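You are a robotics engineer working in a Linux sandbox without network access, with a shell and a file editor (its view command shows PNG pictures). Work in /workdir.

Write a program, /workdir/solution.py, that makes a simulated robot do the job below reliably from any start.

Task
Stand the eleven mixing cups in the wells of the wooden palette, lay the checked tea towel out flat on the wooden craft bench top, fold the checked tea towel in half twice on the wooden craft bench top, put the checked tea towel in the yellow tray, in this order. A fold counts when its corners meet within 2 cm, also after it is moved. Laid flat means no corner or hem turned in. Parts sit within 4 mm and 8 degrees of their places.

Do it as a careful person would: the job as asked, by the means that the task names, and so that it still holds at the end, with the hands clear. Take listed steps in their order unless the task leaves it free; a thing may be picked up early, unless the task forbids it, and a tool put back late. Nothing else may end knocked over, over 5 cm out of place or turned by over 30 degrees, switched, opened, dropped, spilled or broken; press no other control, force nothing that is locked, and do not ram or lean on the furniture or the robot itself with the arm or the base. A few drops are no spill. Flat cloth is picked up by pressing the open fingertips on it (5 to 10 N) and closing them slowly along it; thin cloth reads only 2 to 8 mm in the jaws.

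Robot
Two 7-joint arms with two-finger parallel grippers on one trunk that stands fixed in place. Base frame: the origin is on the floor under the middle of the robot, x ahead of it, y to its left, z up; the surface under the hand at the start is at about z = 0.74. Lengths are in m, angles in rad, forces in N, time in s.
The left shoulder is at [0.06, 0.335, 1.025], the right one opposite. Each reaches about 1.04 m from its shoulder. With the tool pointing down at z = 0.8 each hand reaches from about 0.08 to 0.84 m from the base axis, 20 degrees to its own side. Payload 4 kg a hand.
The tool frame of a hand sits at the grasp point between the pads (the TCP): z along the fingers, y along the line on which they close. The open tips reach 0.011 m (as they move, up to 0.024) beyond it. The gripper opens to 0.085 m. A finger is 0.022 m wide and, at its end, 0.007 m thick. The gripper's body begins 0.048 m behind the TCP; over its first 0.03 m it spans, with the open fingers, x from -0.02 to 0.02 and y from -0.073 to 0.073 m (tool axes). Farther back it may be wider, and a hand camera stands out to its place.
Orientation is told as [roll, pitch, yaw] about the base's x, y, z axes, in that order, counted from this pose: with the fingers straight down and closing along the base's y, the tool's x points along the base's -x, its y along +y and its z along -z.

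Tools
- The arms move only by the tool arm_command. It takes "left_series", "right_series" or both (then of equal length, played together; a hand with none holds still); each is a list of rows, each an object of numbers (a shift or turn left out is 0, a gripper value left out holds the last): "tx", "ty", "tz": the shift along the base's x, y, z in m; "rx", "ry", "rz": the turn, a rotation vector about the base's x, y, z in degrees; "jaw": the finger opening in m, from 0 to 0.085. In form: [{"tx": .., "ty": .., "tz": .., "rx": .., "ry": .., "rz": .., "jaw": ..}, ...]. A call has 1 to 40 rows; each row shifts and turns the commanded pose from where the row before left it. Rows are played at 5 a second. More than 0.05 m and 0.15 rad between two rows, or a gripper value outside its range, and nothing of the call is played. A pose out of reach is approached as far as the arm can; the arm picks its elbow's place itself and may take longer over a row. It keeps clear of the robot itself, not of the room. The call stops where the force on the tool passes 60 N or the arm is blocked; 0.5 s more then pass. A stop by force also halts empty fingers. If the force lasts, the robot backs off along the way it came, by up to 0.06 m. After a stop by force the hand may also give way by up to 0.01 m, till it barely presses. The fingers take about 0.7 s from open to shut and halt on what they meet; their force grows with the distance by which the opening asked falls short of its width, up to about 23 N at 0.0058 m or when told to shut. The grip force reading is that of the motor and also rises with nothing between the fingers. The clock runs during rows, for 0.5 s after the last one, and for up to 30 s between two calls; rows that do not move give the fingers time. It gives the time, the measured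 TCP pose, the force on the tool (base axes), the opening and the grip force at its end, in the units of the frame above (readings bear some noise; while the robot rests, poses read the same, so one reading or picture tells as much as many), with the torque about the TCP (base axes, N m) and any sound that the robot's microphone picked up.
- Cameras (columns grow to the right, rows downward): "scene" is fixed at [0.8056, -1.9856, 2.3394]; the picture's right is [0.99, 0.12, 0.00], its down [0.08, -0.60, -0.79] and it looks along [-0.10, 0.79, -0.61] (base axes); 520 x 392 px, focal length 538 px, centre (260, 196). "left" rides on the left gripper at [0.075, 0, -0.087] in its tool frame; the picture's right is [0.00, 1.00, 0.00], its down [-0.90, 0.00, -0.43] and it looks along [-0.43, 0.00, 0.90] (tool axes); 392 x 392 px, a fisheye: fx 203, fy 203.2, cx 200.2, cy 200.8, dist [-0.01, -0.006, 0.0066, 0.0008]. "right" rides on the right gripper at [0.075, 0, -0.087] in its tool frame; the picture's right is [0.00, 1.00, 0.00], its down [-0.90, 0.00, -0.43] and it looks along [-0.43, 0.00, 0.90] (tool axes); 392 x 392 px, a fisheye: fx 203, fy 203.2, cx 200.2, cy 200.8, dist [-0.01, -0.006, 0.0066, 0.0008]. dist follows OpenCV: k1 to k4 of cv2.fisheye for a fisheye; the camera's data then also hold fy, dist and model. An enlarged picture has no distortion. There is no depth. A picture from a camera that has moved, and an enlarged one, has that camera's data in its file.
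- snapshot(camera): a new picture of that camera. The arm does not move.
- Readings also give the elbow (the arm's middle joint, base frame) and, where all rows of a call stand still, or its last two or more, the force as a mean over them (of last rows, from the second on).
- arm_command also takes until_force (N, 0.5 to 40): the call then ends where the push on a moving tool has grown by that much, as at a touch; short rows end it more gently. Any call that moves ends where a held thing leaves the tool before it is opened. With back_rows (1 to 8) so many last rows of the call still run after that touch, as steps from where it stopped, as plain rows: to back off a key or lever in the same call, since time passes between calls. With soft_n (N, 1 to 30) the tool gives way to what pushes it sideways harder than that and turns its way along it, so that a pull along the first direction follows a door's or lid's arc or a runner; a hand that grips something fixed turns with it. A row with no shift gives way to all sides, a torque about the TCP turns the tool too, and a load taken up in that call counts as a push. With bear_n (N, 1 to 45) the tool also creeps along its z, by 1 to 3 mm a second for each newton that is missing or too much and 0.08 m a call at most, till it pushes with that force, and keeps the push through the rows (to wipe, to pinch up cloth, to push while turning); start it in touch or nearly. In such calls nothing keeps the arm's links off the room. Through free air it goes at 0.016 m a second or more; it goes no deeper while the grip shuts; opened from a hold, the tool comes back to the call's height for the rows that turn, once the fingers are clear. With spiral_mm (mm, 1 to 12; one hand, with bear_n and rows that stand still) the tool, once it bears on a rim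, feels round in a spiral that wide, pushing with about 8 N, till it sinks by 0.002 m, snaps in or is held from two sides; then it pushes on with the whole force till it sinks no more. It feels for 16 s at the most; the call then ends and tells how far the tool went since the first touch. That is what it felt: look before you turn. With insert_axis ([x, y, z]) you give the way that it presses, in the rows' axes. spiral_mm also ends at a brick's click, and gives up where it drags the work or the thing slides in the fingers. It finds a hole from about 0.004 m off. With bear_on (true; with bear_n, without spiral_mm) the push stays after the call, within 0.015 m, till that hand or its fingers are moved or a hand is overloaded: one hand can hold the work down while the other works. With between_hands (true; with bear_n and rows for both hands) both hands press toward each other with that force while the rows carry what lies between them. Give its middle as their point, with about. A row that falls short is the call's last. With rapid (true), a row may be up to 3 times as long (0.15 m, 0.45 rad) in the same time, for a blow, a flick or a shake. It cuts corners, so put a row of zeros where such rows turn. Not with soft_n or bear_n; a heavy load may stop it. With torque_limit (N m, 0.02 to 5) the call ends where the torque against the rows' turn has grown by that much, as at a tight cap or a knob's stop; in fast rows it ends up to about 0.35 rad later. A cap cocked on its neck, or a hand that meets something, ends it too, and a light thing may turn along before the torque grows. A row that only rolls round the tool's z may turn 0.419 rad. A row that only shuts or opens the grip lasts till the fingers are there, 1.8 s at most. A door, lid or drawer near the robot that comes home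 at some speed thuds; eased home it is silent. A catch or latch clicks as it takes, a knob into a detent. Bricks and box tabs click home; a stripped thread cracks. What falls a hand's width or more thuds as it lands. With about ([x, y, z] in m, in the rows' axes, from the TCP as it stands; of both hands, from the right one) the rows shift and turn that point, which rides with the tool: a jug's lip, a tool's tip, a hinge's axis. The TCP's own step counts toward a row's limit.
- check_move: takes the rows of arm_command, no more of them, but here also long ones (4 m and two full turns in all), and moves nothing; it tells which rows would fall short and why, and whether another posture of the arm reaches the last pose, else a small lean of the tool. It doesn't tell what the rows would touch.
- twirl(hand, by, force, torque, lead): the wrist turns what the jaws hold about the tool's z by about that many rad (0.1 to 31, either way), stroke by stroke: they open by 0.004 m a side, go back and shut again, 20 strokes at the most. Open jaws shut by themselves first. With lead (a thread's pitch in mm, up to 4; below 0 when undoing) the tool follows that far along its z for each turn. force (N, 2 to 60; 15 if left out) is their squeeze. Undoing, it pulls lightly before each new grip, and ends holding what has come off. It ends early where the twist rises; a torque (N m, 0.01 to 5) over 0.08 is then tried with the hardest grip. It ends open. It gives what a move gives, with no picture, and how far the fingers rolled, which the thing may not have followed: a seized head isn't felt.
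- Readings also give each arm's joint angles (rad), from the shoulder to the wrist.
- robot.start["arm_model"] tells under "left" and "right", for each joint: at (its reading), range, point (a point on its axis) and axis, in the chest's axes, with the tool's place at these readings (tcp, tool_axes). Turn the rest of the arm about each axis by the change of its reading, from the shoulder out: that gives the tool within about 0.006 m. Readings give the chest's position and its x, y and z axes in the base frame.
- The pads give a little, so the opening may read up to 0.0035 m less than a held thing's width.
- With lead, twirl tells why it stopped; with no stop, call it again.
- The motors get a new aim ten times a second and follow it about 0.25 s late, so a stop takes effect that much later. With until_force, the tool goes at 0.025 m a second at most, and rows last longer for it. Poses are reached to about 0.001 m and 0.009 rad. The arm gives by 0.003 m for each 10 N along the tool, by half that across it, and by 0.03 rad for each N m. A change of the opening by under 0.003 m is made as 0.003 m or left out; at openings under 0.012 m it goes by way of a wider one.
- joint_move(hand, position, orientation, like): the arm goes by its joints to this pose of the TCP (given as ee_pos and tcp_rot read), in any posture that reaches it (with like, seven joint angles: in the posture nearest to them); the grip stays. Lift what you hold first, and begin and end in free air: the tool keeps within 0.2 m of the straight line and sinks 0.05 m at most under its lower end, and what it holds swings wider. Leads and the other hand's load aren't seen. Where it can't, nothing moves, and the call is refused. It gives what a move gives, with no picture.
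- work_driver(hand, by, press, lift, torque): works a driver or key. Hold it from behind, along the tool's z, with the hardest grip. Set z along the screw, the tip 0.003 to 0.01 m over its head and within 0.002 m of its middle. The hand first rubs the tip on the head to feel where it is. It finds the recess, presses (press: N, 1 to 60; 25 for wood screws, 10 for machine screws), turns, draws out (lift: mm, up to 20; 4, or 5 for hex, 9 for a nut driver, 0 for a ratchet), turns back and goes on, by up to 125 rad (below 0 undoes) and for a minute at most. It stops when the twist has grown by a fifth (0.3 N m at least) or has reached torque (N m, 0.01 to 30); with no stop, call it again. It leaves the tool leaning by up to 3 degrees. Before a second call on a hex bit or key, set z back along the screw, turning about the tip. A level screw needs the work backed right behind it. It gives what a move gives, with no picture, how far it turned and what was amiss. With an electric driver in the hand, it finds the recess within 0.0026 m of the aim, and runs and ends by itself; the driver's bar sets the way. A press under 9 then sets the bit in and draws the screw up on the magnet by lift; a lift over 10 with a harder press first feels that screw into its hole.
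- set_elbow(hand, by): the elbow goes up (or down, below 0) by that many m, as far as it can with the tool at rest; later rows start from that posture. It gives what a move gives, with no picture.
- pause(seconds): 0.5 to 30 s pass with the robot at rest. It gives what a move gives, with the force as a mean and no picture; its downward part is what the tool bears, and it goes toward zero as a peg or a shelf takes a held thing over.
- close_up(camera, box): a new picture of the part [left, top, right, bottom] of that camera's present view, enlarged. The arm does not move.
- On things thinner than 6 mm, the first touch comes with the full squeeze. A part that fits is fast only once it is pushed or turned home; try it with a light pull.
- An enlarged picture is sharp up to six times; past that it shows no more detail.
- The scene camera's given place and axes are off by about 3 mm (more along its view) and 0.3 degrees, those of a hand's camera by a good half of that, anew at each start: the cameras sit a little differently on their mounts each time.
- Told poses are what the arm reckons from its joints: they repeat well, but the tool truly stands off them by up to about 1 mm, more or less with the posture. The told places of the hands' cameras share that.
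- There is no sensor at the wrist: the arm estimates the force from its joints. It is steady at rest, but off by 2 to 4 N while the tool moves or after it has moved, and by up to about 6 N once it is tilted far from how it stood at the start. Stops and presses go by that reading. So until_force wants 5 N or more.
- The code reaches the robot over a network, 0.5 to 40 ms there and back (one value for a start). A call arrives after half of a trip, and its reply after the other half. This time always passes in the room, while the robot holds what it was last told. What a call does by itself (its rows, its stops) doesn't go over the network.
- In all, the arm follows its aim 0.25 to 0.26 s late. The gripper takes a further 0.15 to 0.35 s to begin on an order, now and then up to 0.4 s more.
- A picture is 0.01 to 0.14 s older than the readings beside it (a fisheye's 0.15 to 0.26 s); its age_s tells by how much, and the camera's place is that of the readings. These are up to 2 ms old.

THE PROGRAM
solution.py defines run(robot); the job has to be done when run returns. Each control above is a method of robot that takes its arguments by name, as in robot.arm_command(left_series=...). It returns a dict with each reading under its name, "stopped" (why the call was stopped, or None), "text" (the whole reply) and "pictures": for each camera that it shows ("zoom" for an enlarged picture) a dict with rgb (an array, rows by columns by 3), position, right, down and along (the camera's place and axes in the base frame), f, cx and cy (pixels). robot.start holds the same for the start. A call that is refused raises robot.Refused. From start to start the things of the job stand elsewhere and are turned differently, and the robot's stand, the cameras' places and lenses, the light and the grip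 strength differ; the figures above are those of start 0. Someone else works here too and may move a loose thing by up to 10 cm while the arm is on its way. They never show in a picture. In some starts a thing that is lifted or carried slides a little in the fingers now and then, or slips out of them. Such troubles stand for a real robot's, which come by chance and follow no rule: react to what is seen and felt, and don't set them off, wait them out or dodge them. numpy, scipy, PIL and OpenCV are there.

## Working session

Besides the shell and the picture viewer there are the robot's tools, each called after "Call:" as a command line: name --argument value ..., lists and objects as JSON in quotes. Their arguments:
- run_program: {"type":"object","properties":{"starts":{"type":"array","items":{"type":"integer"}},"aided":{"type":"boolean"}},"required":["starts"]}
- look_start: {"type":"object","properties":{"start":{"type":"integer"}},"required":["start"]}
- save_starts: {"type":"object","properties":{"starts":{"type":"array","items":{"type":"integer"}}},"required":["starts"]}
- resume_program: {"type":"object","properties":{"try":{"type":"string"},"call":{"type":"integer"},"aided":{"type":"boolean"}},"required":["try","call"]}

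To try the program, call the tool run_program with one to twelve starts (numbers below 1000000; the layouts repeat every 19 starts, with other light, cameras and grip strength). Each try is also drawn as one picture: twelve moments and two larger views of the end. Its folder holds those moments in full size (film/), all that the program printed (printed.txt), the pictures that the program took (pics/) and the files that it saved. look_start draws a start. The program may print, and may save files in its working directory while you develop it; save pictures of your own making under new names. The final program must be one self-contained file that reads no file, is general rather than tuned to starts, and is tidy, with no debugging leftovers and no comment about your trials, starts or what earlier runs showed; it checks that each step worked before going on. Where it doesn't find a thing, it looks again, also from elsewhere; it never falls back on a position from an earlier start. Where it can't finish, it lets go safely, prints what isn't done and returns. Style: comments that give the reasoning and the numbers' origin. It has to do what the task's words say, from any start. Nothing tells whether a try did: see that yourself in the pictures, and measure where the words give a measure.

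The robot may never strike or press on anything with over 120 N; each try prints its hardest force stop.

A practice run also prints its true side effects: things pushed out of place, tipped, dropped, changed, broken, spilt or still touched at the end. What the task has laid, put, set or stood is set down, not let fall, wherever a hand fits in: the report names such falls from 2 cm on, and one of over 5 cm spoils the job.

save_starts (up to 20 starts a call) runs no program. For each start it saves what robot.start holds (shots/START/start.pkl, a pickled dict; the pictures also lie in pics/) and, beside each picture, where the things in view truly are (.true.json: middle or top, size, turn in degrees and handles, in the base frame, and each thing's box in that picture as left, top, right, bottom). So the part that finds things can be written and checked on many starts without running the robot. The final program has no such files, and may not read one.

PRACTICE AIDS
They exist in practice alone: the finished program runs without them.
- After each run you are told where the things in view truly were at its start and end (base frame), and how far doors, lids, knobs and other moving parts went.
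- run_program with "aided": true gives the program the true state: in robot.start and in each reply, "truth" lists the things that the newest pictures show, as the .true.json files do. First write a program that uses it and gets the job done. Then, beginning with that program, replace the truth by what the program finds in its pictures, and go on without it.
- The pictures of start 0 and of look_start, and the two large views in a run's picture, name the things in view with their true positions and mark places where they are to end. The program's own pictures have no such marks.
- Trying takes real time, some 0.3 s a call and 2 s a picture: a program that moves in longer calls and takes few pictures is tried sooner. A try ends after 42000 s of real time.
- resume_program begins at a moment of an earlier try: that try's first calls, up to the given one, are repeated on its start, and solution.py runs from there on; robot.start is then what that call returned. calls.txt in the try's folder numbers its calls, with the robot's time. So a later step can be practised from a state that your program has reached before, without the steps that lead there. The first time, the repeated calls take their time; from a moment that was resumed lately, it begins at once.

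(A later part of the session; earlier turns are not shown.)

```bash
cd /workdir && cat src/p8*.py
```

```text
# ----------------------------------------------------------------------------------------
# Spreading and folding
# ----------------------------------------------------------------------------------------

SMOOTHING = 0.07  # rolls out a hem that is tucked under by half of that
FOLD_DRAG = 0.10  # how much further the hands go than the hanging halves are long
PACKET_SIZE = (TOWEL_LENGTH / 2, TOWEL_WIDTH / 2)


def lies_flat(view, misfit):
    """Whether all of the towel shows, each corner has its pattern and each hem its full length."""
    if view.share < 0.97:
        return False
    points = np.array([corner.point for corner in view.outer_corners])
    sides = np.sort(np.linalg.norm(np.roll(points, -1, axis=0) - points, axis=1))
    short = np.max(np.repeat([TOWEL_WIDTH, TOWEL_LENGTH], 2) - sides)
    log('sides', view.share, sides, [round(corner.misfit, 2) for corner in view.outer_corners])  # DEV
    return short < misfit / 20 and max(corner.misfit for corner in view.outer_corners) < misfit


def first_in_reach(hands, options):
    """The first set of grips that the hands can take."""
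    return next(filter(hands.can_pinch, options), None)


def hem_grips(hem):
    """The ways to take a hem's ends with the arms uncrossed. For a hem that runs away from the
    robot, the arm on its side of the lane has the most room at the near end."""
    chord, middle = hem.ends[0].point - hem.ends[1].point, hem.ends[0].point + hem.ends[1].point
    order = 1 if chord[1] - 0.3 * np.sign(middle[1]) * chord[0] > 0 else -1
    # A short stretch ends before the corner, so that its second end needs no inset.
    insets = CORNER_INSET, np.clip(hem.length - CORNER_INSET - LEAST_SPAN, 0, CORNER_INSET)
    for step in (order, -order):
        grips = [Grip.on_corner(*hold) for hold in zip(HANDS, hem.ends[::step], insets[::step])]
        apart = grips[0].point - grips[1].point
        if apart[1] > -0.3 * hem.length and np.linalg.norm(apart) > LEAST_SPAN - 0.005:
            yield grips


def lay_by_hem(hands, hem, grips):
    """Hung by one hem, the towel falls open, and it is then drawn on to the side on which it
    lay. All of it comes to lie flat but for the hem in the hands."""
    left, right = grips
    way = 1 if cross(left.point - right.point, left.inward + right.inward) > 0 else -1
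    span = max(np.linalg.norm(left.point - right.point) - 0.004, LEAST_SPAN)
    # Where the hands hold only a part of the hem, the rest needs room beyond its second end.
    rest_side = np.sign((hem.ends[1].point - hem.ends[0].point) @ (left.point - right.point))
    hands.track = hands.lane.place(TOWEL_WIDTH)[1] - rest_side * hem.flat * (TOWEL_LENGTH - hem.length) / 3
    log('== by hem', round(span,3), way, [(g.opening, g.flap) for g in grips])  # DEV
    hands.pinch(grips)
    if left.flap and right.flap:
        hands.hang(way, span)
    else:  # a crumpled end may hide any length of hem
        span = hands.stretch(way)
    depth = TOWEL_WIDTH if span > TOWEL_WIDTH - 0.02 else TOWEL_LENGTH
    beyond = depth / 2 + SMOOTHING - max(left.flap, right.flap)
    hands.lay(way, span, depth, hands.lane.place(depth)[0] + way * beyond)


def smooth(hands, view, flat):
    """Slide a nearly flat towel by the hem that lies best, so that the opposite one trails and
    rolls out; unlike a pinch, this leaves no crease. Returns whether it could be done."""
    if view.share < 0.62:
        return False
    for hem in view.hems:
        if not hem.flat or abs(hem.ends[0].hems[0][1]) < 0.9:
            continue
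        breadth, depth = (TOWEL_LENGTH, TOWEL_WIDTH)[::1 if hem.length > 6.2 * CHECK else -1]
        along, across = hem.ends[0].hems
        square = np.array([[0, np.sign(along[1])], [np.sign(across[0]), 0]])
        goal = hands.lane.place(depth) - np.array([breadth, depth]) / 2 @ square
        if hem.length < breadth - 0.01:  # it must be laid again, which is easiest where it is
            goal[1] = hem.ends[0].point[1]
        pull = (hem.ends[0].point - goal) @ square[1]
        if flat and pull < 0:
            continue
        if not flat:
            goal -= max(SMOOTHING - 0.01 - pull, 0) * square[1]
        along = unit(hem.ends[1].point - hem.ends[0].point)
        turn = np.transpose([along, unit(across - across @ along * along)]) @ square
        grips = first_in_reach(hands, (
            [replace(grip, travel=goal + (grip.point - hem.ends[0].point) @ turn - grip.point)
             for grip in grips] for grips in hem_grips(hem)))
        if grips and goal[0] > hands.lane.edge_x:
            log('== smooth', round(hem.length/CHECK,1), goal - hem.ends[0].point)  # DEV
            shifts = np.array([grip.travel for grip in grips])
            hands.slide(grips, shifts / 2 - 0.025 * square[0], shifts)
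            return True
    return False


def take_heap(hands, view, misses):
    """By the tip that most likely is a corner, or after a miss by the next best."""
    def merit(tip):
        jut = tip.point - view.centre
        return np.linalg.norm(jut) - 0.15 * tip.misfit - (0 if untouched else jut @ hands.drawn)

    log('== unravel', misses)  # DEV
    # The heap as it was found hides its corners up to 6 cm in from its tips. A narrow pinch
    # takes only the top layer, so that the rest can fall open, but it may miss.
    untouched = hands.drawn is None
    opening = PLEAT_OPENING + 0.015 * (misses % 2)
    if not untouched and not misses: opening = dev_choice('tipw')  # DEV
    options = [[Grip.on_tip(hand, tip, unit(view.centre - tip.point), 0.09 if untouched else 0.05, opening)]
               for tip in sorted(view.corners, key=merit, reverse=True)
               for hand in (HANDS if tip.point[1] > view.centre[1] else HANDS[::-1])]
    grips = first_in_reach(hands, options[misses % 6 // 2 * 2:] + options)
    if not grips:
        raise Trouble("no tip of the towel is within reach")
    hands.rest(OTHER[grips[0].hand])
    hands.pinch(grips)


def unravel(hands):
    """Make the towel in one hand show a hem. Its lowest point is a corner, and stretched
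    between the hand and that corner it drops two more corners, with their hems. If it hangs
    too short for two hands, it is put down, to be taken by that corner next."""
    (first,) = hands.held
    start, end = hands.trail(first)
    try:
        tips = hands.look((start + end) / 2, 0.33).corners
    except OutOfSight:
        tips = []
    tips.sort(key=lambda tip: tip.point @ unit(end - start) - 0.05 * tip.real)
    options = [Grip.on_tip(OTHER[first], tip, tip.inward, 0.055 - 0.01 * tip.real) for tip in tips[:2]]
    grips = first_in_reach(hands, ([grip] for grip in options if np.linalg.norm(
        at_height(grip.point, BENCH_Z) - hands.tip(first)) > LEAST_SPAN))
    if grips:
        hands.pinch(grips)
        hands.track = hands.lane.middle[1]
        hands.lay(1, hands.stretch(1), TOWEL_WIDTH, hands.lane.middle[0] + 0.13)
    else:
        log('== short', len(tips))  # DEV
        hands.rest(OTHER[first])
        hands.put_down(first)


def recover(hands):
    """After a failed step, free the hands. Returns whether the towel had to be put down."""
    for hand in sorted(hands.held, key=hands.arms.opening):
        if hands.arms.opening(hand) < 0.0005 or len(hands.held) == 2 or hands.tip(hand)[2] < BENCH_Z + 0.05:
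            hands.let_go([hand])
    hanging = list(hands.held)
    for hand in hanging:
        hands.rest(OTHER[hand])
        hands.put_down(hand)
    for hand in filter(hands.arms.is_flipped, HANDS):
        log('FLIPPED', hand)  # DEV
        hands.arms.go_home(hand)
    return bool(hanging)


def spread(hands):
    """Get the towel flat and into its place, and return the view of it."""
    misses = slides = 0
    for attempt in range(45):
        try:
            if recover(hands):
                misses = 0
            view = hands.look()
            # The very tip of a corner may keep a crease that no laying takes out.
            flat = lies_flat(view, np.interp(attempt, [8, 16, 30], [0.18, 0.22, 0.35]))
            if flat:
                depth = sum(view.box.size) - view.box.leftward[1]
                if np.linalg.norm(view.centre - hands.lane.place(depth)) < 0.03 or slides > 2:
                    return view
            else: dev_budget()  # DEV
            slides += 1
            if (flat or slides <= 1 + (view.share > 0.97)) and smooth(hands, view, flat):
                continue
            slides = 0
            for hem in view.hems[misses % 3:]:
                grips = first_in_reach(hands, hem_grips(hem))
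                if grips:
                    lay_by_hem(hands, hem, grips)
                    break
            else:
                take_heap(hands, view, misses)
                unravel(hands)
            misses = 0
        except Trouble as trouble:
            report(trouble)
            misses += 1
    raise Trouble("the towel does not lie flat")


def fold(hands, ends, opening, half, end, way, tilt):
    """Lift the towel by its centre line, so that its halves hang against each other, and lay
    them down together, with the hands going along a way to `end`. No hem is touched, and the
    pinched ridge becomes the fold."""
    line, hanging = np.mean(ends, axis=0), half - 0.4 * opening
    start = end - (hanging + FOLD_DRAG) * way
    lifting = [(line + (0.15 + 0.85 * share) * (start - line), hanging + 0.035, share * tilt, share)
               for share in np.linspace(0, 1, 5)]
    # The way sets out shallow, so that the hems are brushed backwards as they touch and do not buckle.
    laying = [(point, height, tilt) for point, height in (
        (start + 0.02 * way, hanging + 0.006), (start + 0.08 * way, hanging - 0.025),
        (end - 0.05 * way, 0.03), (end - 0.03 * way, 0.018), (end, 0.018))]
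    ridge = hands.plan_ridge(ends, opening, way, lifting + laying)
    hands.pinch(ridge.grips)
    for h in HANDS * (half < 0.16): hand_shot(hands.arms, h, 'pleat', (120, 130, 280, 290))  # DEV
    hands.carry(ridge, lifting)
    scene_shot(hands.arms, at_height(start, BENCH_Z + half / 2), 0.18); hand_shot(hands.arms, 'right', 'held', (70, 60, 330, 320))  # DEV
    hands.carry(ridge, laying)
    hand_shot(hands.arms, 'right', 'laid', (70, 60, 330, 320))  # DEV
    hands.leave(ridge)
    return end - (hanging - half / 2) * way


def check_fold(view, size):
    """Folded evenly, the towel fills a rectangle of this size. Layers that miss each other by
    2 cm make it 1 cm larger if they lie in line, and widen the box round it if they lie askew."""
    spread_out = np.sqrt(12 * np.linalg.eigvalsh(np.cov(view.xy[view.cloth].T)))  # a rectangle's sides
    body, box = spread_out - sorted(size), np.sort(view.box.size) - sorted(size)
    dev_gap(view, body, box)  # DEV
    if np.abs(body).max() > 0.009 or box.max() > 0.017:
        raise Trouble("the corners of a fold do not meet")


def centre_line(view, inset):
    """Two points between the middles of the long sides, this far in from each."""
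    corners = view.outer_corners
    first = int(np.linalg.norm(corners[1].point - corners[2].point) > np.mean(view.box.size))
    ends = np.array([view.hem_middle(corners[i], corners[(i + 1) % 4]) for i in (first, first + 2)])
    return ends + inset * np.outer([1, -1], unit(ends[1] - ends[0]))


def fold_once(hands, view):
    """Across its length, so that the strip is wide enough for two hands again. It comes to lie
    from left to right, close before the robot, where both arms reach all of it."""
    lane = hands.lane
    end = np.array([max(lane.edge_x + 0.02, 0.35) + TOWEL_LENGTH / 2 - 0.012,
                    max(lane.right_y + 0.035 + TOWEL_WIDTH / 2, -0.04)])
    log('== fold 1', view.box.angle)  # DEV
    middle = fold(hands, centre_line(view, 0.04), PLEAT_OPENING, TOWEL_LENGTH / 2, end, direction(0), dev_choice('tilt1'))
    view = hands.look(middle, 0.35, CLOTH_Z + LAYER)
    check_fold(view, (TOWEL_WIDTH, TOWEL_LENGTH / 2))
    return view


def fold_again(hands, view):
    """Towards the tray. It takes a wide pinch to get hold of the lower layer too."""
    near_right, _, _, near_left = view.outer_corners
    across = direction(bearing(view.box.leftward[0]) - 90)
    ends = view.hem_middle(near_right, near_left) + np.outer([0.03, TOWEL_LENGTH / 2 - 0.035], across)
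    end = np.array([ends[:, 0].mean(), max(hands.lane.right_y + 0.21, -0.08)])
    log('== fold 2', ends.mean(axis=0) - view.box.centre)  # DEV
    middle = fold(hands, ends, dev_choice('w2'), TOWEL_WIDTH / 2, end, direction(90), dev_choice('tilt2'))
    view = hands.look(middle, 0.3, CLOTH_Z + 3 * LAYER)
    check_fold(view, PACKET_SIZE)
    return view


def put_in_tray(hands, view):
    """Take the folded towel by its last fold and draw it low over the rim of the tray, which
    stands next to it: if it hung, its inner layers could slide out. That fold is a loop 2 cm
    high, and tilted fingers get under it and over it, where a pinch would shift the layers."""
    way, extent = view.box.leftward
    edge, tilt, opening = view.box.centre + extent / 2 * way, dev_choice('tilt3'), 0.03
    log('== carry')  # DEV
    cosine, sine = direction(tilt)

    def wedge(depth, width, height=0.0):
        """The station with the upper fingertips this far in from the edge, the lower ones on the bench."""
        return edge - (depth - width / 2 * cosine) * way, height + (FINGER_THICKNESS + width / 2) * sine, tilt

    depth = dev_choice('depth3')
    taking = [wedge(0.012, opening, 0.06), wedge(0.012, opening),
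              *(wedge(depth, share * opening) for share in (1.0, 0.65, 0.3))]
    end = hands.lane.tray.centre + (PACKET_SIZE[1] / 2 - 0.02) * way
    # Upright hands slacken the upper layers, which then ride on the lowest one.
    drawing = [(taking[-1][0], 0.016, 0), (edge, 0.05, 0), (end - 0.08 * way, 0.05, -5),
               (end - 0.02 * way, 0.03, -15), (end, 0.019, -15)]
    ends = edge + (PACKET_SIZE[0] / 2 - 0.033) * np.outer([1, -1], direction(bearing(way) - 90))
    ridge = hands.plan_ridge(ends, opening, way, taking + drawing)
    hands.clamp(ridge, taking)
    hands.carry(ridge, drawing[:3]); hand_shot(hands.arms, 'left', 'over', (70, 100, 330, 360)); drawing = drawing[3:]  # DEV
    hands.carry(ridge, drawing)
    hands.leave(ridge)


def check_in_tray(hands):
    tray = hands.lane.tray
    view = hands.look(tray.centre, 0.3, TRAY_FLOOR_Z + 4 * LAYER)
    log('in tray by', tray.outside(view.edge).max())  # DEV
    check_fold(view, PACKET_SIZE)
    if tray.outside(view.edge).max() > 0:
        raise Trouble("the towel hangs out of the tray")
```

```bash
cd /workdir && cat src/p9*.py src/p6*.py src/p0*.py
```

```text
# ----------------------------------------------------------------------------------------
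# The job
# ----------------------------------------------------------------------------------------

LANE_WIDTH = TOWEL_LENGTH + 0.12  # at first there may be as little as 0.26 m


class TowelJob:
    """The tray is slid aside to make room for the flat towel, and put back afterwards."""

    def __init__(self, eyes, board, edge_x):
        self.eyes = eyes
        eyes.arms.move({"right": resting_pose("right", 90)}, rapid=True)
        tray, _ = find_tray(eyes)
        self.lane = Lane(edge_x, board.corners[:, 1].max(), tray)
        self.hands = ClothHands(eyes, self.lane)
        self.tray_home = tray
        spare = max(self.lane.right_y + LANE_WIDTH + TRAY_SIZE[1] / 2 - tray.centre[1], 0)
        self.tray_aside = Rectangle(tray.centre + [0, spare], 0.0, TRAY_SIZE)

    def move_tray(self, goal):
        recover(self.hands)
        self.hands.rest("right")
        tray, _ = find_tray(self.eyes, self.lane.tray.centre)
        self.lane.tray = slide_tray(self.eyes, tray, goal)

    def put_away(self, view):
        beside = [view.box.centre[0], view.edge[:, 1].max() + 0.09 + TRAY_SIZE[1] / 2]
        self.move_tray(Rectangle(np.array(beside), 0.0, TRAY_SIZE))
        for _ in range(3):
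            view = self.hands.look(view.centre, 0.3, CLOTH_Z + 3 * LAYER)
            check_fold(view, PACKET_SIZE)
            try:
                put_in_tray(self.hands, view)
                break
            except Slipped as trouble:
                report(trouble)
                recover(self.hands)
        check_in_tray(self.hands)
        self.move_tray(self.tray_home)
        check_in_tray(self.hands)

    def do(self, done):
        """A fold that is amiss cannot be mended: the towel is then spread afresh."""
        hands = self.hands
        for _ in range(6):
            try:
                done.difference_update(STEPS[1:])
                self.move_tray(self.tray_aside)
                view = spread(hands)
                log('FLAT')  # DEV
                done.add(STEPS[1])
                view = fold_again(hands, fold_once(hands, view))
                done.add(STEPS[2])
                self.put_away(view)
                done.add(STEPS[3])
                return
            except Trouble as trouble:
                report(trouble)
        done.discard(STEPS[2])
        self.move_tray(self.tray_home)


STEPS = ("stand the cups in the wells", "lay the towel out flat", "fold the towel twice",
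         "put the towel in the tray")


def run(robot):
    eyes = Eyes(Arms(robot))
    done = set()
    try:
        for hand in reversed(HANDS):
            eyes.arms.go_home(hand)
            eyes.balance(hand)
        eyes.arms.move({"left": resting_pose("left")}, rapid=True)
        cups = CupJob(eyes)
        cups.do()
        dev_cups_result(eyes, cups)  # DEV
        done.add(STEPS[0])
        towel = TowelJob(eyes, cups.board, cups.edge_x)
        DEV['towel'] = towel  # DEV
        towel.do(done)
        towel.hands.rest("left")
        done.discard(STEPS[0])
        cups.do()  # the swinging towel may have brushed one
        dev_cups_result(eyes, cups)  # DEV
        done.add(STEPS[0])
    except Trouble as trouble:
        print(f"Stopping, because {trouble}.")
        log('STOP', trouble)  # DEV
    for step in STEPS:
        print(f"{'Done' if step in done else 'NOT done'}: {step}.")
# ----------------------------------------------------------------------------------------
# Seeing the towel
#
# It measures 8 x 6 checks. A pink stripe runs along two sides of every check, and stripes
# are red where they cross. So one corner has a stripe along both its hems, the opposite
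# one along neither, and the other two along one hem each.
# ----------------------------------------------------------------------------------------

CHECK, STRIPE = 0.0488, 0.0145
TOWEL_LENGTH, TOWEL_WIDTH = 8 * CHECK, 6 * CHECK
TOWEL_DIAGONAL = np.hypot(TOWEL_LENGTH, TOWEL_WIDTH)
LAYER = 0.002
CLOTH_Z = BENCH_Z + LAYER
# The pattern's misfit is 0.06 to 0.13 at a flat corner and up to 0.2 at a wavy one. Where a
# fold only looks like a corner, it is 0.22 or more.
REAL_MISFIT = 0.21


def stripe_at(distance):
    """1 on a stripe and 0 off it, at this distance from a striped hem; blurred like a picture."""
    off_middle = np.abs(wrap(distance - STRIPE / 2, period=CHECK))
    return np.clip(0.5 + (STRIPE / 2 - off_middle) / 0.004, 0.0, 1.0)


@dataclass
class Corner:
    """A point that juts out of the towel's outline."""
    point: np.ndarray
    hems: np.ndarray  # unit vectors along its two sides
    stripes: tuple    # for each, 1 if it sets out across a stripe, and -1 if across white
    misfit: float     # how unlike a real, flat corner it looks

    @property
    def real(self):
        return self.misfit < REAL_MISFIT

    @property
    def inward(self):
        return unit(self.hems.sum(axis=0))

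    def facing(self, point):
        """The same corner, with that hem first which leads towards a point."""
        order = 1 if (self.hems[0] - self.hems[1]) @ (point - self.point) > 0 else -1
        return Corner(self.point, self.hems[::order], self.stripes[::order], self.misfit)


@dataclass
class Hem:
    """A stretch of hem by which the towel can be lifted."""
    ends: tuple  # as corners that face each other; the first one is real
    length: float

    @property
    def flat(self):
        return self.ends[1].real


class TowelView(TopView):
    """A top view with the towel picked out."""

    def __init__(self, pictures, low, high, edge_x, z=CLOTH_Z):
        super().__init__(pictures, low, high, z, 0.001)
        usable = self.seen & (self.xy[..., 0] > edge_x)
        usable &= self.brightness > np.median(self.brightness[usable]) - 0.95  # no grippers
        # Wood is no more red than yellow; the squares are by 0.8, or by 0.5 when blurred.
        squares = opened(usable & (self.redness - self.yellowness > 0.35), 2)
        if self.area(squares) < STRIPE ** 2:
            raise OutOfSight("the towel is not in sight")
        # The cloth next to the red squares shows what its colours are in this light.
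        beside = usable & (cv2.dilate(squares.astype(np.uint8), disc(12)) > 0)
        beside &= ~squares
        cloth_level = np.percentile(self.yellowness[beside], 35)
        paleness = np.clip((cloth_level + 0.16 - self.yellowness) / 0.12, 0.0, 1.0)
        pale = usable & (paleness > 0.5)
        pale &= self.redness > np.percentile(self.redness[beside & pale], 15) - 0.17  # not green
        pale = opened(pale | squares, 2)
        self.cloth = ndimage.binary_fill_holes(largest_part(closed(pale, 2), squares))
        self.bare = usable & (paleness < 0.5)
        self.cover = cv2.GaussianBlur(np.float32(~self.bare | self.cloth), (0, 0), 1.5)
        # 0 for white, 1 for pink and 2 for red: the number of stripes at each place.
        white = np.percentile(self.redness[self.cloth], 25)
        self.stripes = np.interp(self.redness - white, [0.0, 0.165, 0.8], [0, 1, 2])
        self.edge = self.outline(self.cloth)
        self.centre = self.xy[self.cloth].mean(axis=0)
        self.cut_off = self.sample(ndimage.distance_transform_edt(self.seen), self.edge) < 6

    @cached_property
    def corners(self):
        """The sharp points of the outline, those most like a real corner first."""
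        edge = ndimage.gaussian_filter1d(self.edge, 2.0, axis=0, mode="wrap")
        ahead, behind = np.roll(edge, -18, axis=0) - edge, np.roll(edge, 18, axis=0) - edge
        angles = np.degrees(np.arctan2(cross(ahead.T, behind.T), (ahead * behind).sum(axis=1)))
        angles %= 360
        sharpest = angles == ndimage.minimum_filter1d(angles, 25, mode="wrap")
        sharpest &= ~self.cut_off
        found = [self.match_corner(edge[i], bearing(ahead[i]), bearing(ahead[i]) + angles[i])
                 for i in np.flatnonzero(sharpest & (angles < max(135, angles.min() + 15)))]
        if not found:
            raise OutOfSight("no tip of the towel shows")
        return sorted(found, key=lambda corner: corner.misfit)

    def match_pattern(self, guess, u, v, depth, phase=0.0):
        """Fit a patch of the pattern, and any bare bench beside it, near a guess. Its points
        lie u and v along the guess's hems, and `depth` inside the cloth's edge."""
        on_cloth, by_hem = depth > 0.002, (depth < 0.01) & (u + v < 0.045) & (depth.min() < 0)
        cover = np.clip(0.5 + depth[by_hem] / 0.004, 0.0, 1.0)
        pattern = stripe_at(guess.stripes[0] * (u + phase)) + stripe_at(guess.stripes[1] * v)

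        def placed(fit):
            hems = direction([bearing(hem) for hem in guess.hems] + fit[2:4]).T
            return guess.point + fit[:2], hems

        def misfits(fit):
            point, hems = placed(fit)
            xy = point + (np.stack([u, v], axis=1) * (1 + fit[4:])) @ hems
            return np.concatenate([
                (self.sample(self.stripes, xy) - pattern)[on_cloth] / np.sqrt(on_cloth.sum()),
                (self.sample(self.cover, xy[by_hem]) - cover) / np.sqrt(2 * by_hem.sum() + 1),
                # Cloth shears and wrinkles a little, but hardly stretches.
                [0.4 * hems[0] @ hems[1], *fit[4:]]])

        best = least_squares(misfits, np.zeros(6), x_scale=[0.002, 0.002, 4, 4, 0.05, 0.05],
                             max_nfev=20, ftol=1e-3)
        return Corner(*placed(best.x), guess.stripes, float(np.linalg.norm(best.fun)))

    def match_corner(self, point, first, second):
        """The kind of corner that best fits a point of the outline whose sides run at these
        bearings."""
        u, v = np.mgrid[-0.009:0.075:0.003, -0.009:0.075:0.003]
        u, v = u[u + v < 0.105], v[u + v < 0.105]
        square = direction((first + second) / 2 + np.array([-45, 45])).T
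        corner = min((self.match_pattern(Corner(point, square, stripes, 0), u, v, np.minimum(u, v))
                      for stripes in itertools.product((1, -1), repeat=2)),
                     key=lambda match: match.misfit)
        # The pattern fits a corner whose very tip is turned in, but the outline stops short.
        corner.misfit += 15 * max(np.linalg.norm(self.edge - corner.point, axis=1).min() - 0.005, 0)
        if not corner.real:
            corner.point, corner.hems = point, direction([first, second]).T
        return corner

    def follow_hem(self, corner):
        """Follow a real corner's first hem, half a check at a time, as far as the pattern fits,
        and yield the stretches that end beside the bare bench. If nothing lies across the hem,
        the one to the crumpled tip at its other end comes last."""
        u, v = (grid.ravel() for grid in np.mgrid[-0.058:-0.003:0.003, 0.003:0.058:0.003])
        length, stride = 1.5 * CHECK, CHECK / 2
        end = replace(corner, point=corner.point + length * corner.hems[0])
        while length < TOWEL_LENGTH - stride / 2:
            guess = replace(end, point=end.point + stride * end.hems[0])
            match = self.match_pattern(guess, u, v, v, length + stride)
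            if match.misfit > 0.3 or np.linalg.norm(match.point - guess.point) > 0.008:
                break
            end, length = match, length + stride
            beside, within = [[-0.005, -0.01], [-0.03, -0.01]], [[-0.006, 0.006]]
            if end.real and self.is_bare(end.point + beside @ end.hems) \
                    and not self.is_bare(end.point + within @ end.hems):
                yield Hem((corner, replace(end, hems=end.hems * [[-1], [1]])), length)
        for tip in self.corners:
            chord = tip.point - corner.point
            distance = np.linalg.norm(chord)
            if not tip.real and length < distance < TOWEL_LENGTH + 0.02 \
                    and chord @ corner.hems[0] > distance * np.cos(np.radians(14)):
                beside = np.linspace(corner.point, tip.point, 10) - 0.02 * corner.hems[1]
                if length > 0.6 * distance or self.is_bare(beside):
                    yield Hem((corner, tip), distance)

    def hem_middle(self, first, second):
        """The middle of the hem between two corners, by the pattern: a wrinkle displaces it."""
        better, other = sorted((first, second), key=lambda corner: corner.misfit)
        guess = replace(better.facing(other.point), point=(first.point + second.point) / 2)
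        u, v = (grid.ravel() for grid in np.mgrid[-0.04:0.04:0.003, 0.004:0.07:0.003])
        match = self.match_pattern(guess, u, v, v)  # half a hem is a whole number of checks
        log('  middle', match.point - guess.point, match.misfit)  # DEV
        return match.point if match.real else guess.point

    @cached_property
    def box(self):
        return Rectangle.around(self.edge)

    @cached_property
    def outer_corners(self):
        """The corners nearest to those of the box: near right, far right, far left, near left."""
        points = sorted(self.box.corners, key=lambda point: bearing(point - self.box.centre))
        return [min(self.corners, key=lambda corner, point=point: np.linalg.norm(corner.point - point))
                for point in points]

    @property
    def share(self):
        """How much of the towel's area it covers."""
        return self.area(self.cloth) / (TOWEL_LENGTH * TOWEL_WIDTH)

    def is_bare(self, points):
        return self.sample(self.cover, points).mean() < 0.25

    @cached_property
    def hems(self):
        """The best first: a whole hem, else the longest; a crumpled end counts against it."""
        def merit(hem):
            end = hem.ends[1]
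            whole = hem.flat and self.is_bare(end.point + [[-0.01, 0.01], [-0.01, 0.03]] @ end.hems)
            return hem.length + CHECK * (hem.flat + 2 * whole - hem.flat * (hem.ends[0].misfit + end.misfit))

        found = [hem for corner in self.corners if corner.real for along in corner.hems
                 for hem in self.follow_hem(corner.facing(corner.point + along))]
        return sorted(found, key=merit, reverse=True)
"""Stand eleven mixing cups in a palette, then spread, fold and put away a tea towel.

Everything is found with the two hand cameras: the scene camera stands somewhere else at
each start and may see next to nothing. Their pictures are projected onto level planes of
known height, which gives metric top views without any depth.

Lengths are in m, forces in N and angles in degrees, unless a comment says otherwise.
"""
import itertools
from dataclasses import dataclass, replace
from functools import cached_property

import cv2
import numpy as np
from scipy import ndimage
from scipy.optimize import least_squares, minimize
from scipy.spatial.transform import Rotation

HANDS = ("left", "right")
SIDE = {"left": 1, "right": -1}
OTHER = {"left": "right", "right": "left"}
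UP = np.array([0.0, 0.0, 1.0])
BENCH_Z = 0.74  # from the robot's data sheet


class Trouble(Exception):
    """A step did not go as planned; the caller may look again and retry."""


class Slipped(Trouble):
    """What a hand held has left its fingers."""


class OutOfSight(Trouble):
    """A picture does not show what it was taken for."""


def report(trouble):
    print(f"Trying again, because {trouble}.")
    log('TROUBLE', trouble)  # DEV


def unit(vector):
    vector = np.asarray(vector, float)
    return vector / max(np.linalg.norm(vector), 1e-12)


def direction(angle):
    """The level unit vector at this angle from the base's x."""
    return np.array([np.cos(np.radians(angle)), np.sin(np.radians(angle))])


def bearing(vector):
    return float(np.degrees(np.arctan2(vector[1], vector[0])))


def wrap(angle, about=0.0, period=360.0):
    """The equivalent of an angle that lies nearest to `about`."""
    return about + (angle - about + period / 2) % period - period / 2


def cross(a, b):
    return a[0] * b[1] - a[1] * b[0]


def at_height(xy, z):
    xy = np.asarray(xy, float)[..., :2]
    return np.concatenate([xy, np.full(xy.shape[:-1] + (1,), z)], axis=-1)


def climb(score, start, steps):
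    """The parameters near `start` at which a score is highest; `steps` are the first strides."""
    simplex = np.vstack([np.zeros(len(steps)), np.eye(len(steps))])
    best = minimize(lambda x: -score(start + x * steps), simplex[0], method="Nelder-Mead",
                    options={"initial_simplex": simplex, "xatol": 0.03, "fatol": 1.0})
    return start + best.x * steps
```

```bash
cd /workdir && cat src/p1*.py dev/hooks.py dev/y7.py dev/y3.py
```

```text
# ----------------------------------------------------------------------------------------
# Arms
#
# A pose is [x, y, z, heading, lean about x, lean about y] of the TCP. With no lean the
# fingers point down, the camera sits towards the heading and the jaws close across it.
# The heading is never wrapped, so a path cannot wind the wrist the wrong way round.
# ----------------------------------------------------------------------------------------

SHOULDER = {hand: np.array([0.06, 0.335 * SIDE[hand], 1.025]) for hand in HANDS}
UPPER_ARM, FOREARM, WRIST_TO_TCP = 0.421, 0.314, 0.310  # between the arm model's joints
WRIST_SPANS = 0.265, 0.722  # shoulder to wrist; the elbow's range allows 0.244 to 0.735
FINGER_WIDTH, FINGER_THICKNESS, JAW_MAX = 0.022, 0.007, 0.085
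CAMERA_IN_TOOL = np.array([0.075, 0.0, -0.087])
ROW_KEYS = ("tx", "ty", "tz", "rx", "ry", "rz")
ROW_SHIFT, ROW_TURN, CALL_ROWS = 0.04, 8.3, 40  # inside arm_command's limits


def tip_length(opening):
    """How far the fingertips reach beyond the TCP: they swing on an arc, fitted to the
    data sheet's 0.024 m when shut and 0.011 m when open."""
    return 0.024 - 0.055 + np.sqrt(0.055 ** 2 - (opening / 2 - 0.007) ** 2)


SHUT_TIP = (0.0, 0.0, tip_length(0.0))


def tool_axes(pose):
    lean = Rotation.from_rotvec([pose[4], pose[5], 0.0], degrees=True)
    turn = Rotation.from_euler("z", pose[3], degrees=True)
    return (lean * turn).as_matrix() @ np.diag([1.0, -1.0, -1.0])


def tool_pose(point, heading, lean=0.0, towards=None, offset=(0.0, 0.0, 0.0)):
    """The pose that puts `offset` (tool frame) at `point`, with the fingers swung by `lean`
    from straight down towards a bearing (by default the heading)."""
    x, y = lean * direction(heading if towards is None else towards)
    pose = np.array([0.0, 0.0, 0.0, heading, y, -x])
    pose[:3] = np.asarray(point, float) - tool_axes(pose) @ np.asarray(offset, float)
    return pose


def pose_of(position, axes, near_heading):
    """The pose that has these tool axes."""
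    up = -axes[:, 2]
    lean = unit([-up[1], up[0], 0.0]) * np.arccos(np.clip(up[2], -1.0, 1.0))
    heading = bearing(Rotation.from_rotvec(-lean).apply(axes[:, 0]))
    return np.array([*position, wrap(heading, near_heading), *np.degrees(lean[:2])])


def shifted(pose, x=0.0, y=0.0, z=0.0):
    return pose + np.array([x, y, z, 0.0, 0.0, 0.0])


def azimuth(hand, point):
    """The heading at which the last joint is in the middle of its range."""
    return bearing(np.asarray(point)[:2] - SHOULDER[hand][:2])


def wrist_offset(hand, pose):
    return pose[:3] - WRIST_TO_TCP * tool_axes(pose)[:, 2] - SHOULDER[hand]


def elbow_offset(wrist):
    """Where the elbow is when it points upward; both as seen from the shoulder."""
    span, along = np.linalg.norm(wrist), unit(wrist)
    cosine = min((UPPER_ARM ** 2 + span ** 2 - FOREARM ** 2) / (2 * UPPER_ARM * span), 1.0)
    return UPPER_ARM * (cosine * along + np.sqrt(1 - cosine ** 2) * unit(UP - along[2] * along))


def wrist_angles(hand, pose):
    """With the elbow up: how far the wrist is bent, and how far its last joint is turned."""
    wrist = wrist_offset(hand, pose)
    x, y, z = unit(wrist - elbow_offset(wrist)) @ tool_axes(pose)
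    return bearing((z, np.hypot(x, y))), wrap(bearing((x, y)), pose[3] - azimuth(hand, pose))


def in_reach(hand, pose):
    """Whether elbow and wrist stay short of their ends; the wrist's is at 117 degrees."""
    span = np.linalg.norm(wrist_offset(hand, pose))
    return WRIST_SPANS[0] < span < WRIST_SPANS[1] and wrist_angles(hand, pose)[0] < 109


def clearance(poses):
    """The gap between the two arms, whose own guard lets the cameras touch. Each arm is a
    chain of balls of 0.045 m radius; the one for the camera reaches 0.095 m from the axis."""
    balls = []
    for hand, pose in poses.items():
        wrist = wrist_offset(hand, pose)
        palm, camera = pose[:3] + [[0.0, 0.0, -0.05], [0.05, 0.0, -0.1]] @ tool_axes(pose).T
        joints = [palm, SHOULDER[hand] + wrist, SHOULDER[hand] + elbow_offset(wrist), SHOULDER[hand]]
        balls.append(np.vstack([camera, *(np.linspace(a, b, 12) for a, b in zip(joints, joints[1:]))]))
    return np.linalg.norm(balls[0][:, None] - balls[1], axis=-1).min() - 2 * 0.045


def drawn_in(hand, pose):
    """The nearest pose that the elbow's range allows: the straight way between two poses in
    reach may leave it."""
    wrist = wrist_offset(hand, pose)
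    return shifted(pose, *(unit(wrist) * np.clip(np.linalg.norm(wrist), *WRIST_SPANS) - wrist))


def reaching_pose(hand, point, heading, offset):
    """A pose in free air, leaning away from the shoulder no more than the reach demands."""
    for lean in sorted(range(-40, 65, 5), key=abs):
        pose = tool_pose(point, heading, lean, azimuth(hand, point), offset)
        if in_reach(hand, pose):
            return pose
    raise Trouble(f"the {hand} hand cannot reach {np.round(point, 2)}")


class Arms:
    """Absolute moves on top of arm_command's relative rows."""

    def __init__(self, robot):
        self.robot = robot
        self.readings = robot.start
        self.aim = {}      # the commanded pose, which the robot does not tell
        self.samples = {}  # how many readings that estimate rests on
        self.still = True
        if "t" not in self.readings: self.readings = robot.pause(seconds=0.5)  # DEV
        for hand in HANDS:
            self.resync(hand, 0.0)

    def call(self, control, **arguments):
        try:
            reply = getattr(self.robot, control)(**arguments)
        except self.robot.Refused as refusal:
            raise Trouble(f"{control} was refused: {refusal}") from refusal
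        if "t" in reply:
            self.readings, self.still = reply, control == "pause"
        dev_call(control, arguments, reply)  # DEV
        return reply

    def opening(self, hand):
        return self.readings[f"{hand}_gripper_width"]

    def force(self, hand):
        return np.array(self.readings[f"{hand}_wrist_force"])

    def pose(self, hand, near_heading=None):
        """The measured pose."""
        told = Rotation.from_euler("xyz", self.readings[f"{hand}_tcp_rot"]).as_matrix()
        return pose_of(self.readings[f"{hand}_ee_pos"], told @ np.diag([-1.0, 1.0, -1.0]),
                       self.aim[hand][3] if near_heading is None else near_heading)

    def resync(self, hand, near_heading=None):
        self.aim[hand] = self.pose(hand, near_heading)
        self.samples[hand] = 0

    def rows(self, paths, shift, turn):
        """Rows through the hands' waypoints, in step, and the pose that each row aims at."""
        aims = {hand: [self.aim[hand]] for hand in paths}
        for waypoints in zip(*(np.atleast_2d(path) for path in paths.values())):
            legs = [goal - aims[hand][-1] for hand, goal in zip(paths, waypoints)]
            need = max(max(np.linalg.norm(leg[:3]) / shift,
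                           (abs(leg[3]) + np.linalg.norm(leg[4:])) / turn) for leg in legs)
            for hand, goal in zip(paths, waypoints):
                poses = np.linspace(aims[hand][-1], goal, int(need) + 2)[1:]
                aims[hand].extend(drawn_in(hand, pose) for pose in poses)
        rows = {hand: [] for hand in paths}
        for hand, poses in aims.items():
            for a, b in zip(poses, poses[1:]):
                swing = Rotation.from_matrix(tool_axes(b) @ tool_axes(a).T)
                values = [*(b - a)[:3], *swing.as_rotvec(degrees=True)]
                rows[hand].append(dict(zip(ROW_KEYS, map(float, values))))
        return rows, aims

    def can_move(self, paths):
        rows, _ = self.rows(paths, 0.3, 45.0)
        reply = self.call("check_move", **{f"{hand}_series": rows[hand] for hand in paths})
        return not any("would fall short" in key for key in reply)

    def move(self, paths, jaw=None, step=ROW_SHIFT, rapid=False, **options):
        """Take each hand through its waypoints. Returns False if until_force ended the
        move, and raises Trouble if anything else kept a hand from arriving."""
        # Rapid rows turn no faster than others, since that would swing the elbow out.
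        rows, aims = self.rows(paths, 2.5 * step if rapid else step, ROW_TURN)
        if rapid:
            options["rapid"] = True
            for hand in paths:
                self.raise_elbow(hand)
        for hand in paths:
            width = jaw.get(hand) if isinstance(jaw, dict) else jaw
            if width is not None:
                rows[hand][0]["jaw"] = float(width)
        for first in range(0, len(next(iter(rows.values()))), CALL_ROWS):
            part = {f"{hand}_series": rows[hand][first:first + CALL_ROWS] for hand in paths}
            reply = self.call("arm_command", **part, **options)
            why = reply["stopped"] or next((f"{key}: {reply[key]}" for key in reply
                                            if "out of reach" in key), None)
            if why:
                for hand in paths:
                    passed = np.array(aims[hand][first:first + CALL_ROWS + 1])[:, 3]
                    self.resync(hand, (passed.min() + passed.max()) / 2)
                if "as much as was asked" in why:
                    return False
                raise (Slipped if "left the tool" in why else Trouble)(why)
        for hand in paths:
            if "bear_n" in options:  # the tool has crept off the path
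                self.samples[hand] = 0
            # Readings scatter by 1 mm about the commanded pose, so they are averaged.
            goal = aims[hand][-1]
            self.samples[hand] = min(self.samples[hand] + 1, 6)
            self.aim[hand] = goal + (self.pose(hand, goal[3]) - goal) / self.samples[hand]
        return True

    def raise_elbow(self, hand):
        """The elbow drifts as the arm picks its own posture, and a wall may stand 0.2 m beside it."""
        upright = SHOULDER[hand] + elbow_offset(wrist_offset(hand, self.pose(hand)))
        if np.linalg.norm(self.readings[f"{hand}_elbow"] - upright) > 0.08:
            log('  elbow', hand, self.readings[f"{hand}_elbow"] - upright)  # DEV
            self.call("set_elbow", hand=hand, by=0.1)

    def shift(self, hands, x=0.0, y=0.0, z=0.0, **options):
        return self.move({hand: shifted(self.aim[hand], x, y, z) for hand in hands}, **options)

    def set_jaws(self, hands, *widths, **options):
        """One standing row for each of the widths."""
        rows = [{"jaw": float(width)} for width in widths]
        reply = self.call("arm_command", **{f"{hand}_series": rows for hand in hands}, **options)
        if options or reply["stopped"]:
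            for hand in hands:
                self.resync(hand)

    def settle(self):
        """Pictures are 0.25 s old, and that long before a move ends the hand is still under way."""
        if not self.still:
            self.call("pause", seconds=0.7)

    def is_flipped(self, hand):
        """Whether the wrist has bent through straight, which turns its range round."""
        return np.cos(self.readings[f"{hand}_joint angles"][4]) < -0.5

    def go_home(self, hand):
        """Into a known posture, elbow up and every rolling joint near the middle of its
        range: the arms may start with the wrist wound almost to either of its ends."""
        self.call("joint_move", hand=hand, position=[0.42, 0.335 * SIDE[hand], 1.08],
                  orientation=[0.0, 0.0, np.pi], like=[0.0, 0.2, 0.0, 1.6, 0.0, 1.3, 0.0])
        self.resync(hand, 0.0)
# ---- dev hooks ----
import time as _time, pickle as _pickle
_T0=_time.time(); _LOG=open('log.txt','a',buffering=1); DEV=dict(t=0,calls=0,truth=[],n=0)
np.set_printoptions(precision=4,suppress=True,linewidth=200,legacy='1.25')
def log(*a):
    print(f"[{DEV['calls']} {DEV['t']:.0f}s {_time.time()-_T0:.0f}r]",*[round(x,4) if isinstance(x,float) else x for x in a],file=_LOG)
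def dev_call(c,args,r):
    DEV['calls']+=1; DEV['t']=r.get('t',DEV['t'])
    if r.get('truth'): DEV['truth']=r['truth']
    x=[f'{k}: {v}' for k,v in r.items() if 'out of reach' in k or 'fall short' in k or 'sound' in k or 'hear' in k]
    if r.get('left_elbow',[0,0])[1]>max(DEV.get('el',0)+0.02,0.40): DEV['el']=r['left_elbow'][1]; log('  ELBOW y',DEV['el'])
    if r['stopped'] or x and c!='set_elbow': log('  !!',c,(r['stopped'] or '')[:110],*[s[:200] for s in x])
def true_thing(name):
    return next((t for t in DEV['truth'] if name in t['name']),None)
def log_towel(tag=''):
    t=true_thing('tea towel')
    if t: log('  TRUE',tag,t['own_corners'],t['lies_open'],t['top_z'])
def dump(tag,**data):
    DEV['n']+=1; _pickle.dump(dict(data,truth=DEV['truth']),open(f"d{DEV['n']:03d}_{tag}.pkl",'wb'))
def show(tag,view,lines=(),texts=()):
    DEV['n']+=1; im=view.rgb[...,::-1].copy()
    px=lambda p: np.round((np.asarray(p)[...,:2]-view.low)[...,::-1]/view.cell).astype(np.int32)
    for pts,col in lines: cv2.polylines(im,[px(pts)],False,col,1,cv2.LINE_AA)
    for p,s in texts:
        for col,th in(((0,0,0),3),((255,255,255),1)): cv2.putText(im,s,tuple(int(v) for v in np.minimum(px(p)+4,[im.shape[1]-8*len(s),im.shape[0]-3])),0,0.45,col,th)
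    cv2.imwrite(f"v{DEV['n']:03d}_{tag}_{DEV['calls']}.jpg",im)
def scene_shot(arms,p,r=0.3):
    if 'sc' not in DEV: DEV['sc']=arms.robot.start['pictures'].get('scene') or arms.call('snapshot',camera='scene')['pictures']['scene']
    c=DEV['sc']; u,v=project(c,p); w=c['f']*r/camera_coordinates(c,p)[2]
    rep=arms.call('close_up',camera='scene',box=[float(x) for x in(max(0,u-w*1.3),max(0,v-w),min(520,u+w*1.3),min(392,v+w))])
    DEV['n']+=1; cv2.imwrite(f"v{DEV['n']:03d}_scene_{DEV['calls']}.jpg",rep['pictures']['zoom']['rgb'][...,::-1])
def hand_shot(arms,h,tag,box=(110,130,290,310)):
    rep=arms.call('close_up',camera=h,box=list(box))
    DEV['n']+=1; cv2.imwrite(f"v{DEV['n']:03d}_{tag}_{DEV['calls']}.jpg",rep['pictures']['zoom']['rgb'][...,::-1])
def dev_towel(view,pictures,lane,tag='towel'):
    dump(tag,pictures=pictures,low=view.low,high=view.xy[-1,-1],edge_x=lane.edge_x); DEV['n']-=1
    C=view.corners; t=true_thing('tea towel')
    L=[([k.point+0.02*k.hems[0],k.point,k.point+0.02*k.hems[1]],(0,160,0) if k.real else (0,255,255)) for k in C]
    L+=[([e.point+0.006*e.hems[1] for e in h.ends],(255,128,0)) for h in view.hems]
    if t: L+=[([np.array(q[:2])+0.004*direction(a) for a in range(0,361,45)],(255,0,0)) for q in t['own_corners']]
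    show(tag,view,L,[(k.point,f'{k.stripes.count(1)}:{k.misfit:.2f}') for k in C if k.misfit<0.45])
    log('look',[(k.point.round(3).tolist(),k.stripes.count(1),round(k.misfit,2)) for k in C if k.misfit<0.45],'hems',list({(id(h.ends[0])):round(h.length/CHECK,1) for h in view.hems[::-1]}.values())); log_towel()
import os as _os
START=int(__import__('re').findall(r'start(\d+)',_os.getcwd())[0]) if 'start' in _os.getcwd() else -1
RNG=np.random.default_rng(abs(START))
class OutOfTime(Exception): pass
def dev_budget():
    if _time.time()-_T0>DEV.get('budget',1e9): raise OutOfTime()
def true_cups(): return [t for t in DEV['truth'] if 'mixing' in t['name']]
def dev_true_cup(cup):
    T=sorted(true_cups(),key=lambda t:np.linalg.norm(t['centre']-cup.centre))
    if T: log('  ERR',((cup.centre-T[0]['centre'])*1000).round(1),round(cup.tilt),T[0]['tilt'])
def dev_gap(view,body,box):
    t=true_thing('tea towel'); g=None
    if t:
        C=np.array(t['own_corners']); D=np.linalg.norm(C[:,None]-C,axis=-1)*1000; g=np.sort(D[np.triu_indices(4,1)]).round()[[0,1] if view.share>0.4 else [0,2,5]]
    log('RESULT',g,'share',round(view.share,3),'body',(body*1000).round(),'box',(box*1000).round())
def dev_cups_result(eyes,cups):
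    if not DEV['truth']: return log('CUPS done')
    eyes.snapshot('right'); tp=true_thing('palette')
    W=well_centres(Rectangle(np.array(tp['centre'][:2]),tp['yaw'],PALETTE_SIZE) if tp else cups.palette); T=true_cups()
    log('CUPS',len(T),bool(tp),max(np.linalg.norm(t['centre'][:2]-W,axis=1).min() for t in T),sorted({t['centre'][2] for t in T}),max(t['tilt'] for t in T))
OPT=dict(w2=[0.064,0.07],tilt3=[35],depth3=[0.03,0.04],lay=[0,2],tipw=[0.04,0.055],tilt1=[20],tilt2=[25])
def dev_choice(k):
    o=OPT[k]; v=o[RNG.integers(len(o))]
    if len(o)>1: log('  VARIANT',k,v)
    return v

# towel only on the layouts with no cup in the lane (starts >= 600), else the whole job
_run=run
def run(robot):
    import traceback
    DEV['budget']=BUDGET
    try:
        if START>=600 and START%19 in (1,2,4,5,6,8,9,11,16,18):
            eyes=Eyes(Arms(robot))
            for h in HANDS[::-1]: eyes.arms.go_home(h); eyes.balance(h)
            eyes.arms.move({"left": resting_pose("left")}, rapid=True)
            board,view=find_board(eyes)
            DEV['towel']=TowelJob(eyes,board,near_edge(view)); DEV['towel'].do(set())
        else: _run(robot)
        log('DONE')
        while _time.time()-_T0<BUDGET-1000: DEV['towel'].do(set())
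    except OutOfTime: log('END budget')
    except Exception: log('CRASH',traceback.format_exc()); raise
BUDGET=4200

_run=run
def run(robot):
    import traceback
    DEV['budget']=BUDGET
    try:
        _run(robot); log('JOB END')
        while _time.time()-_T0<BUDGET-1200: DEV['towel'].do(set())
    except OutOfTime: log('END budget')
    except Exception: log('CRASH',traceback.format_exc()); raise
BUDGET=4500
```

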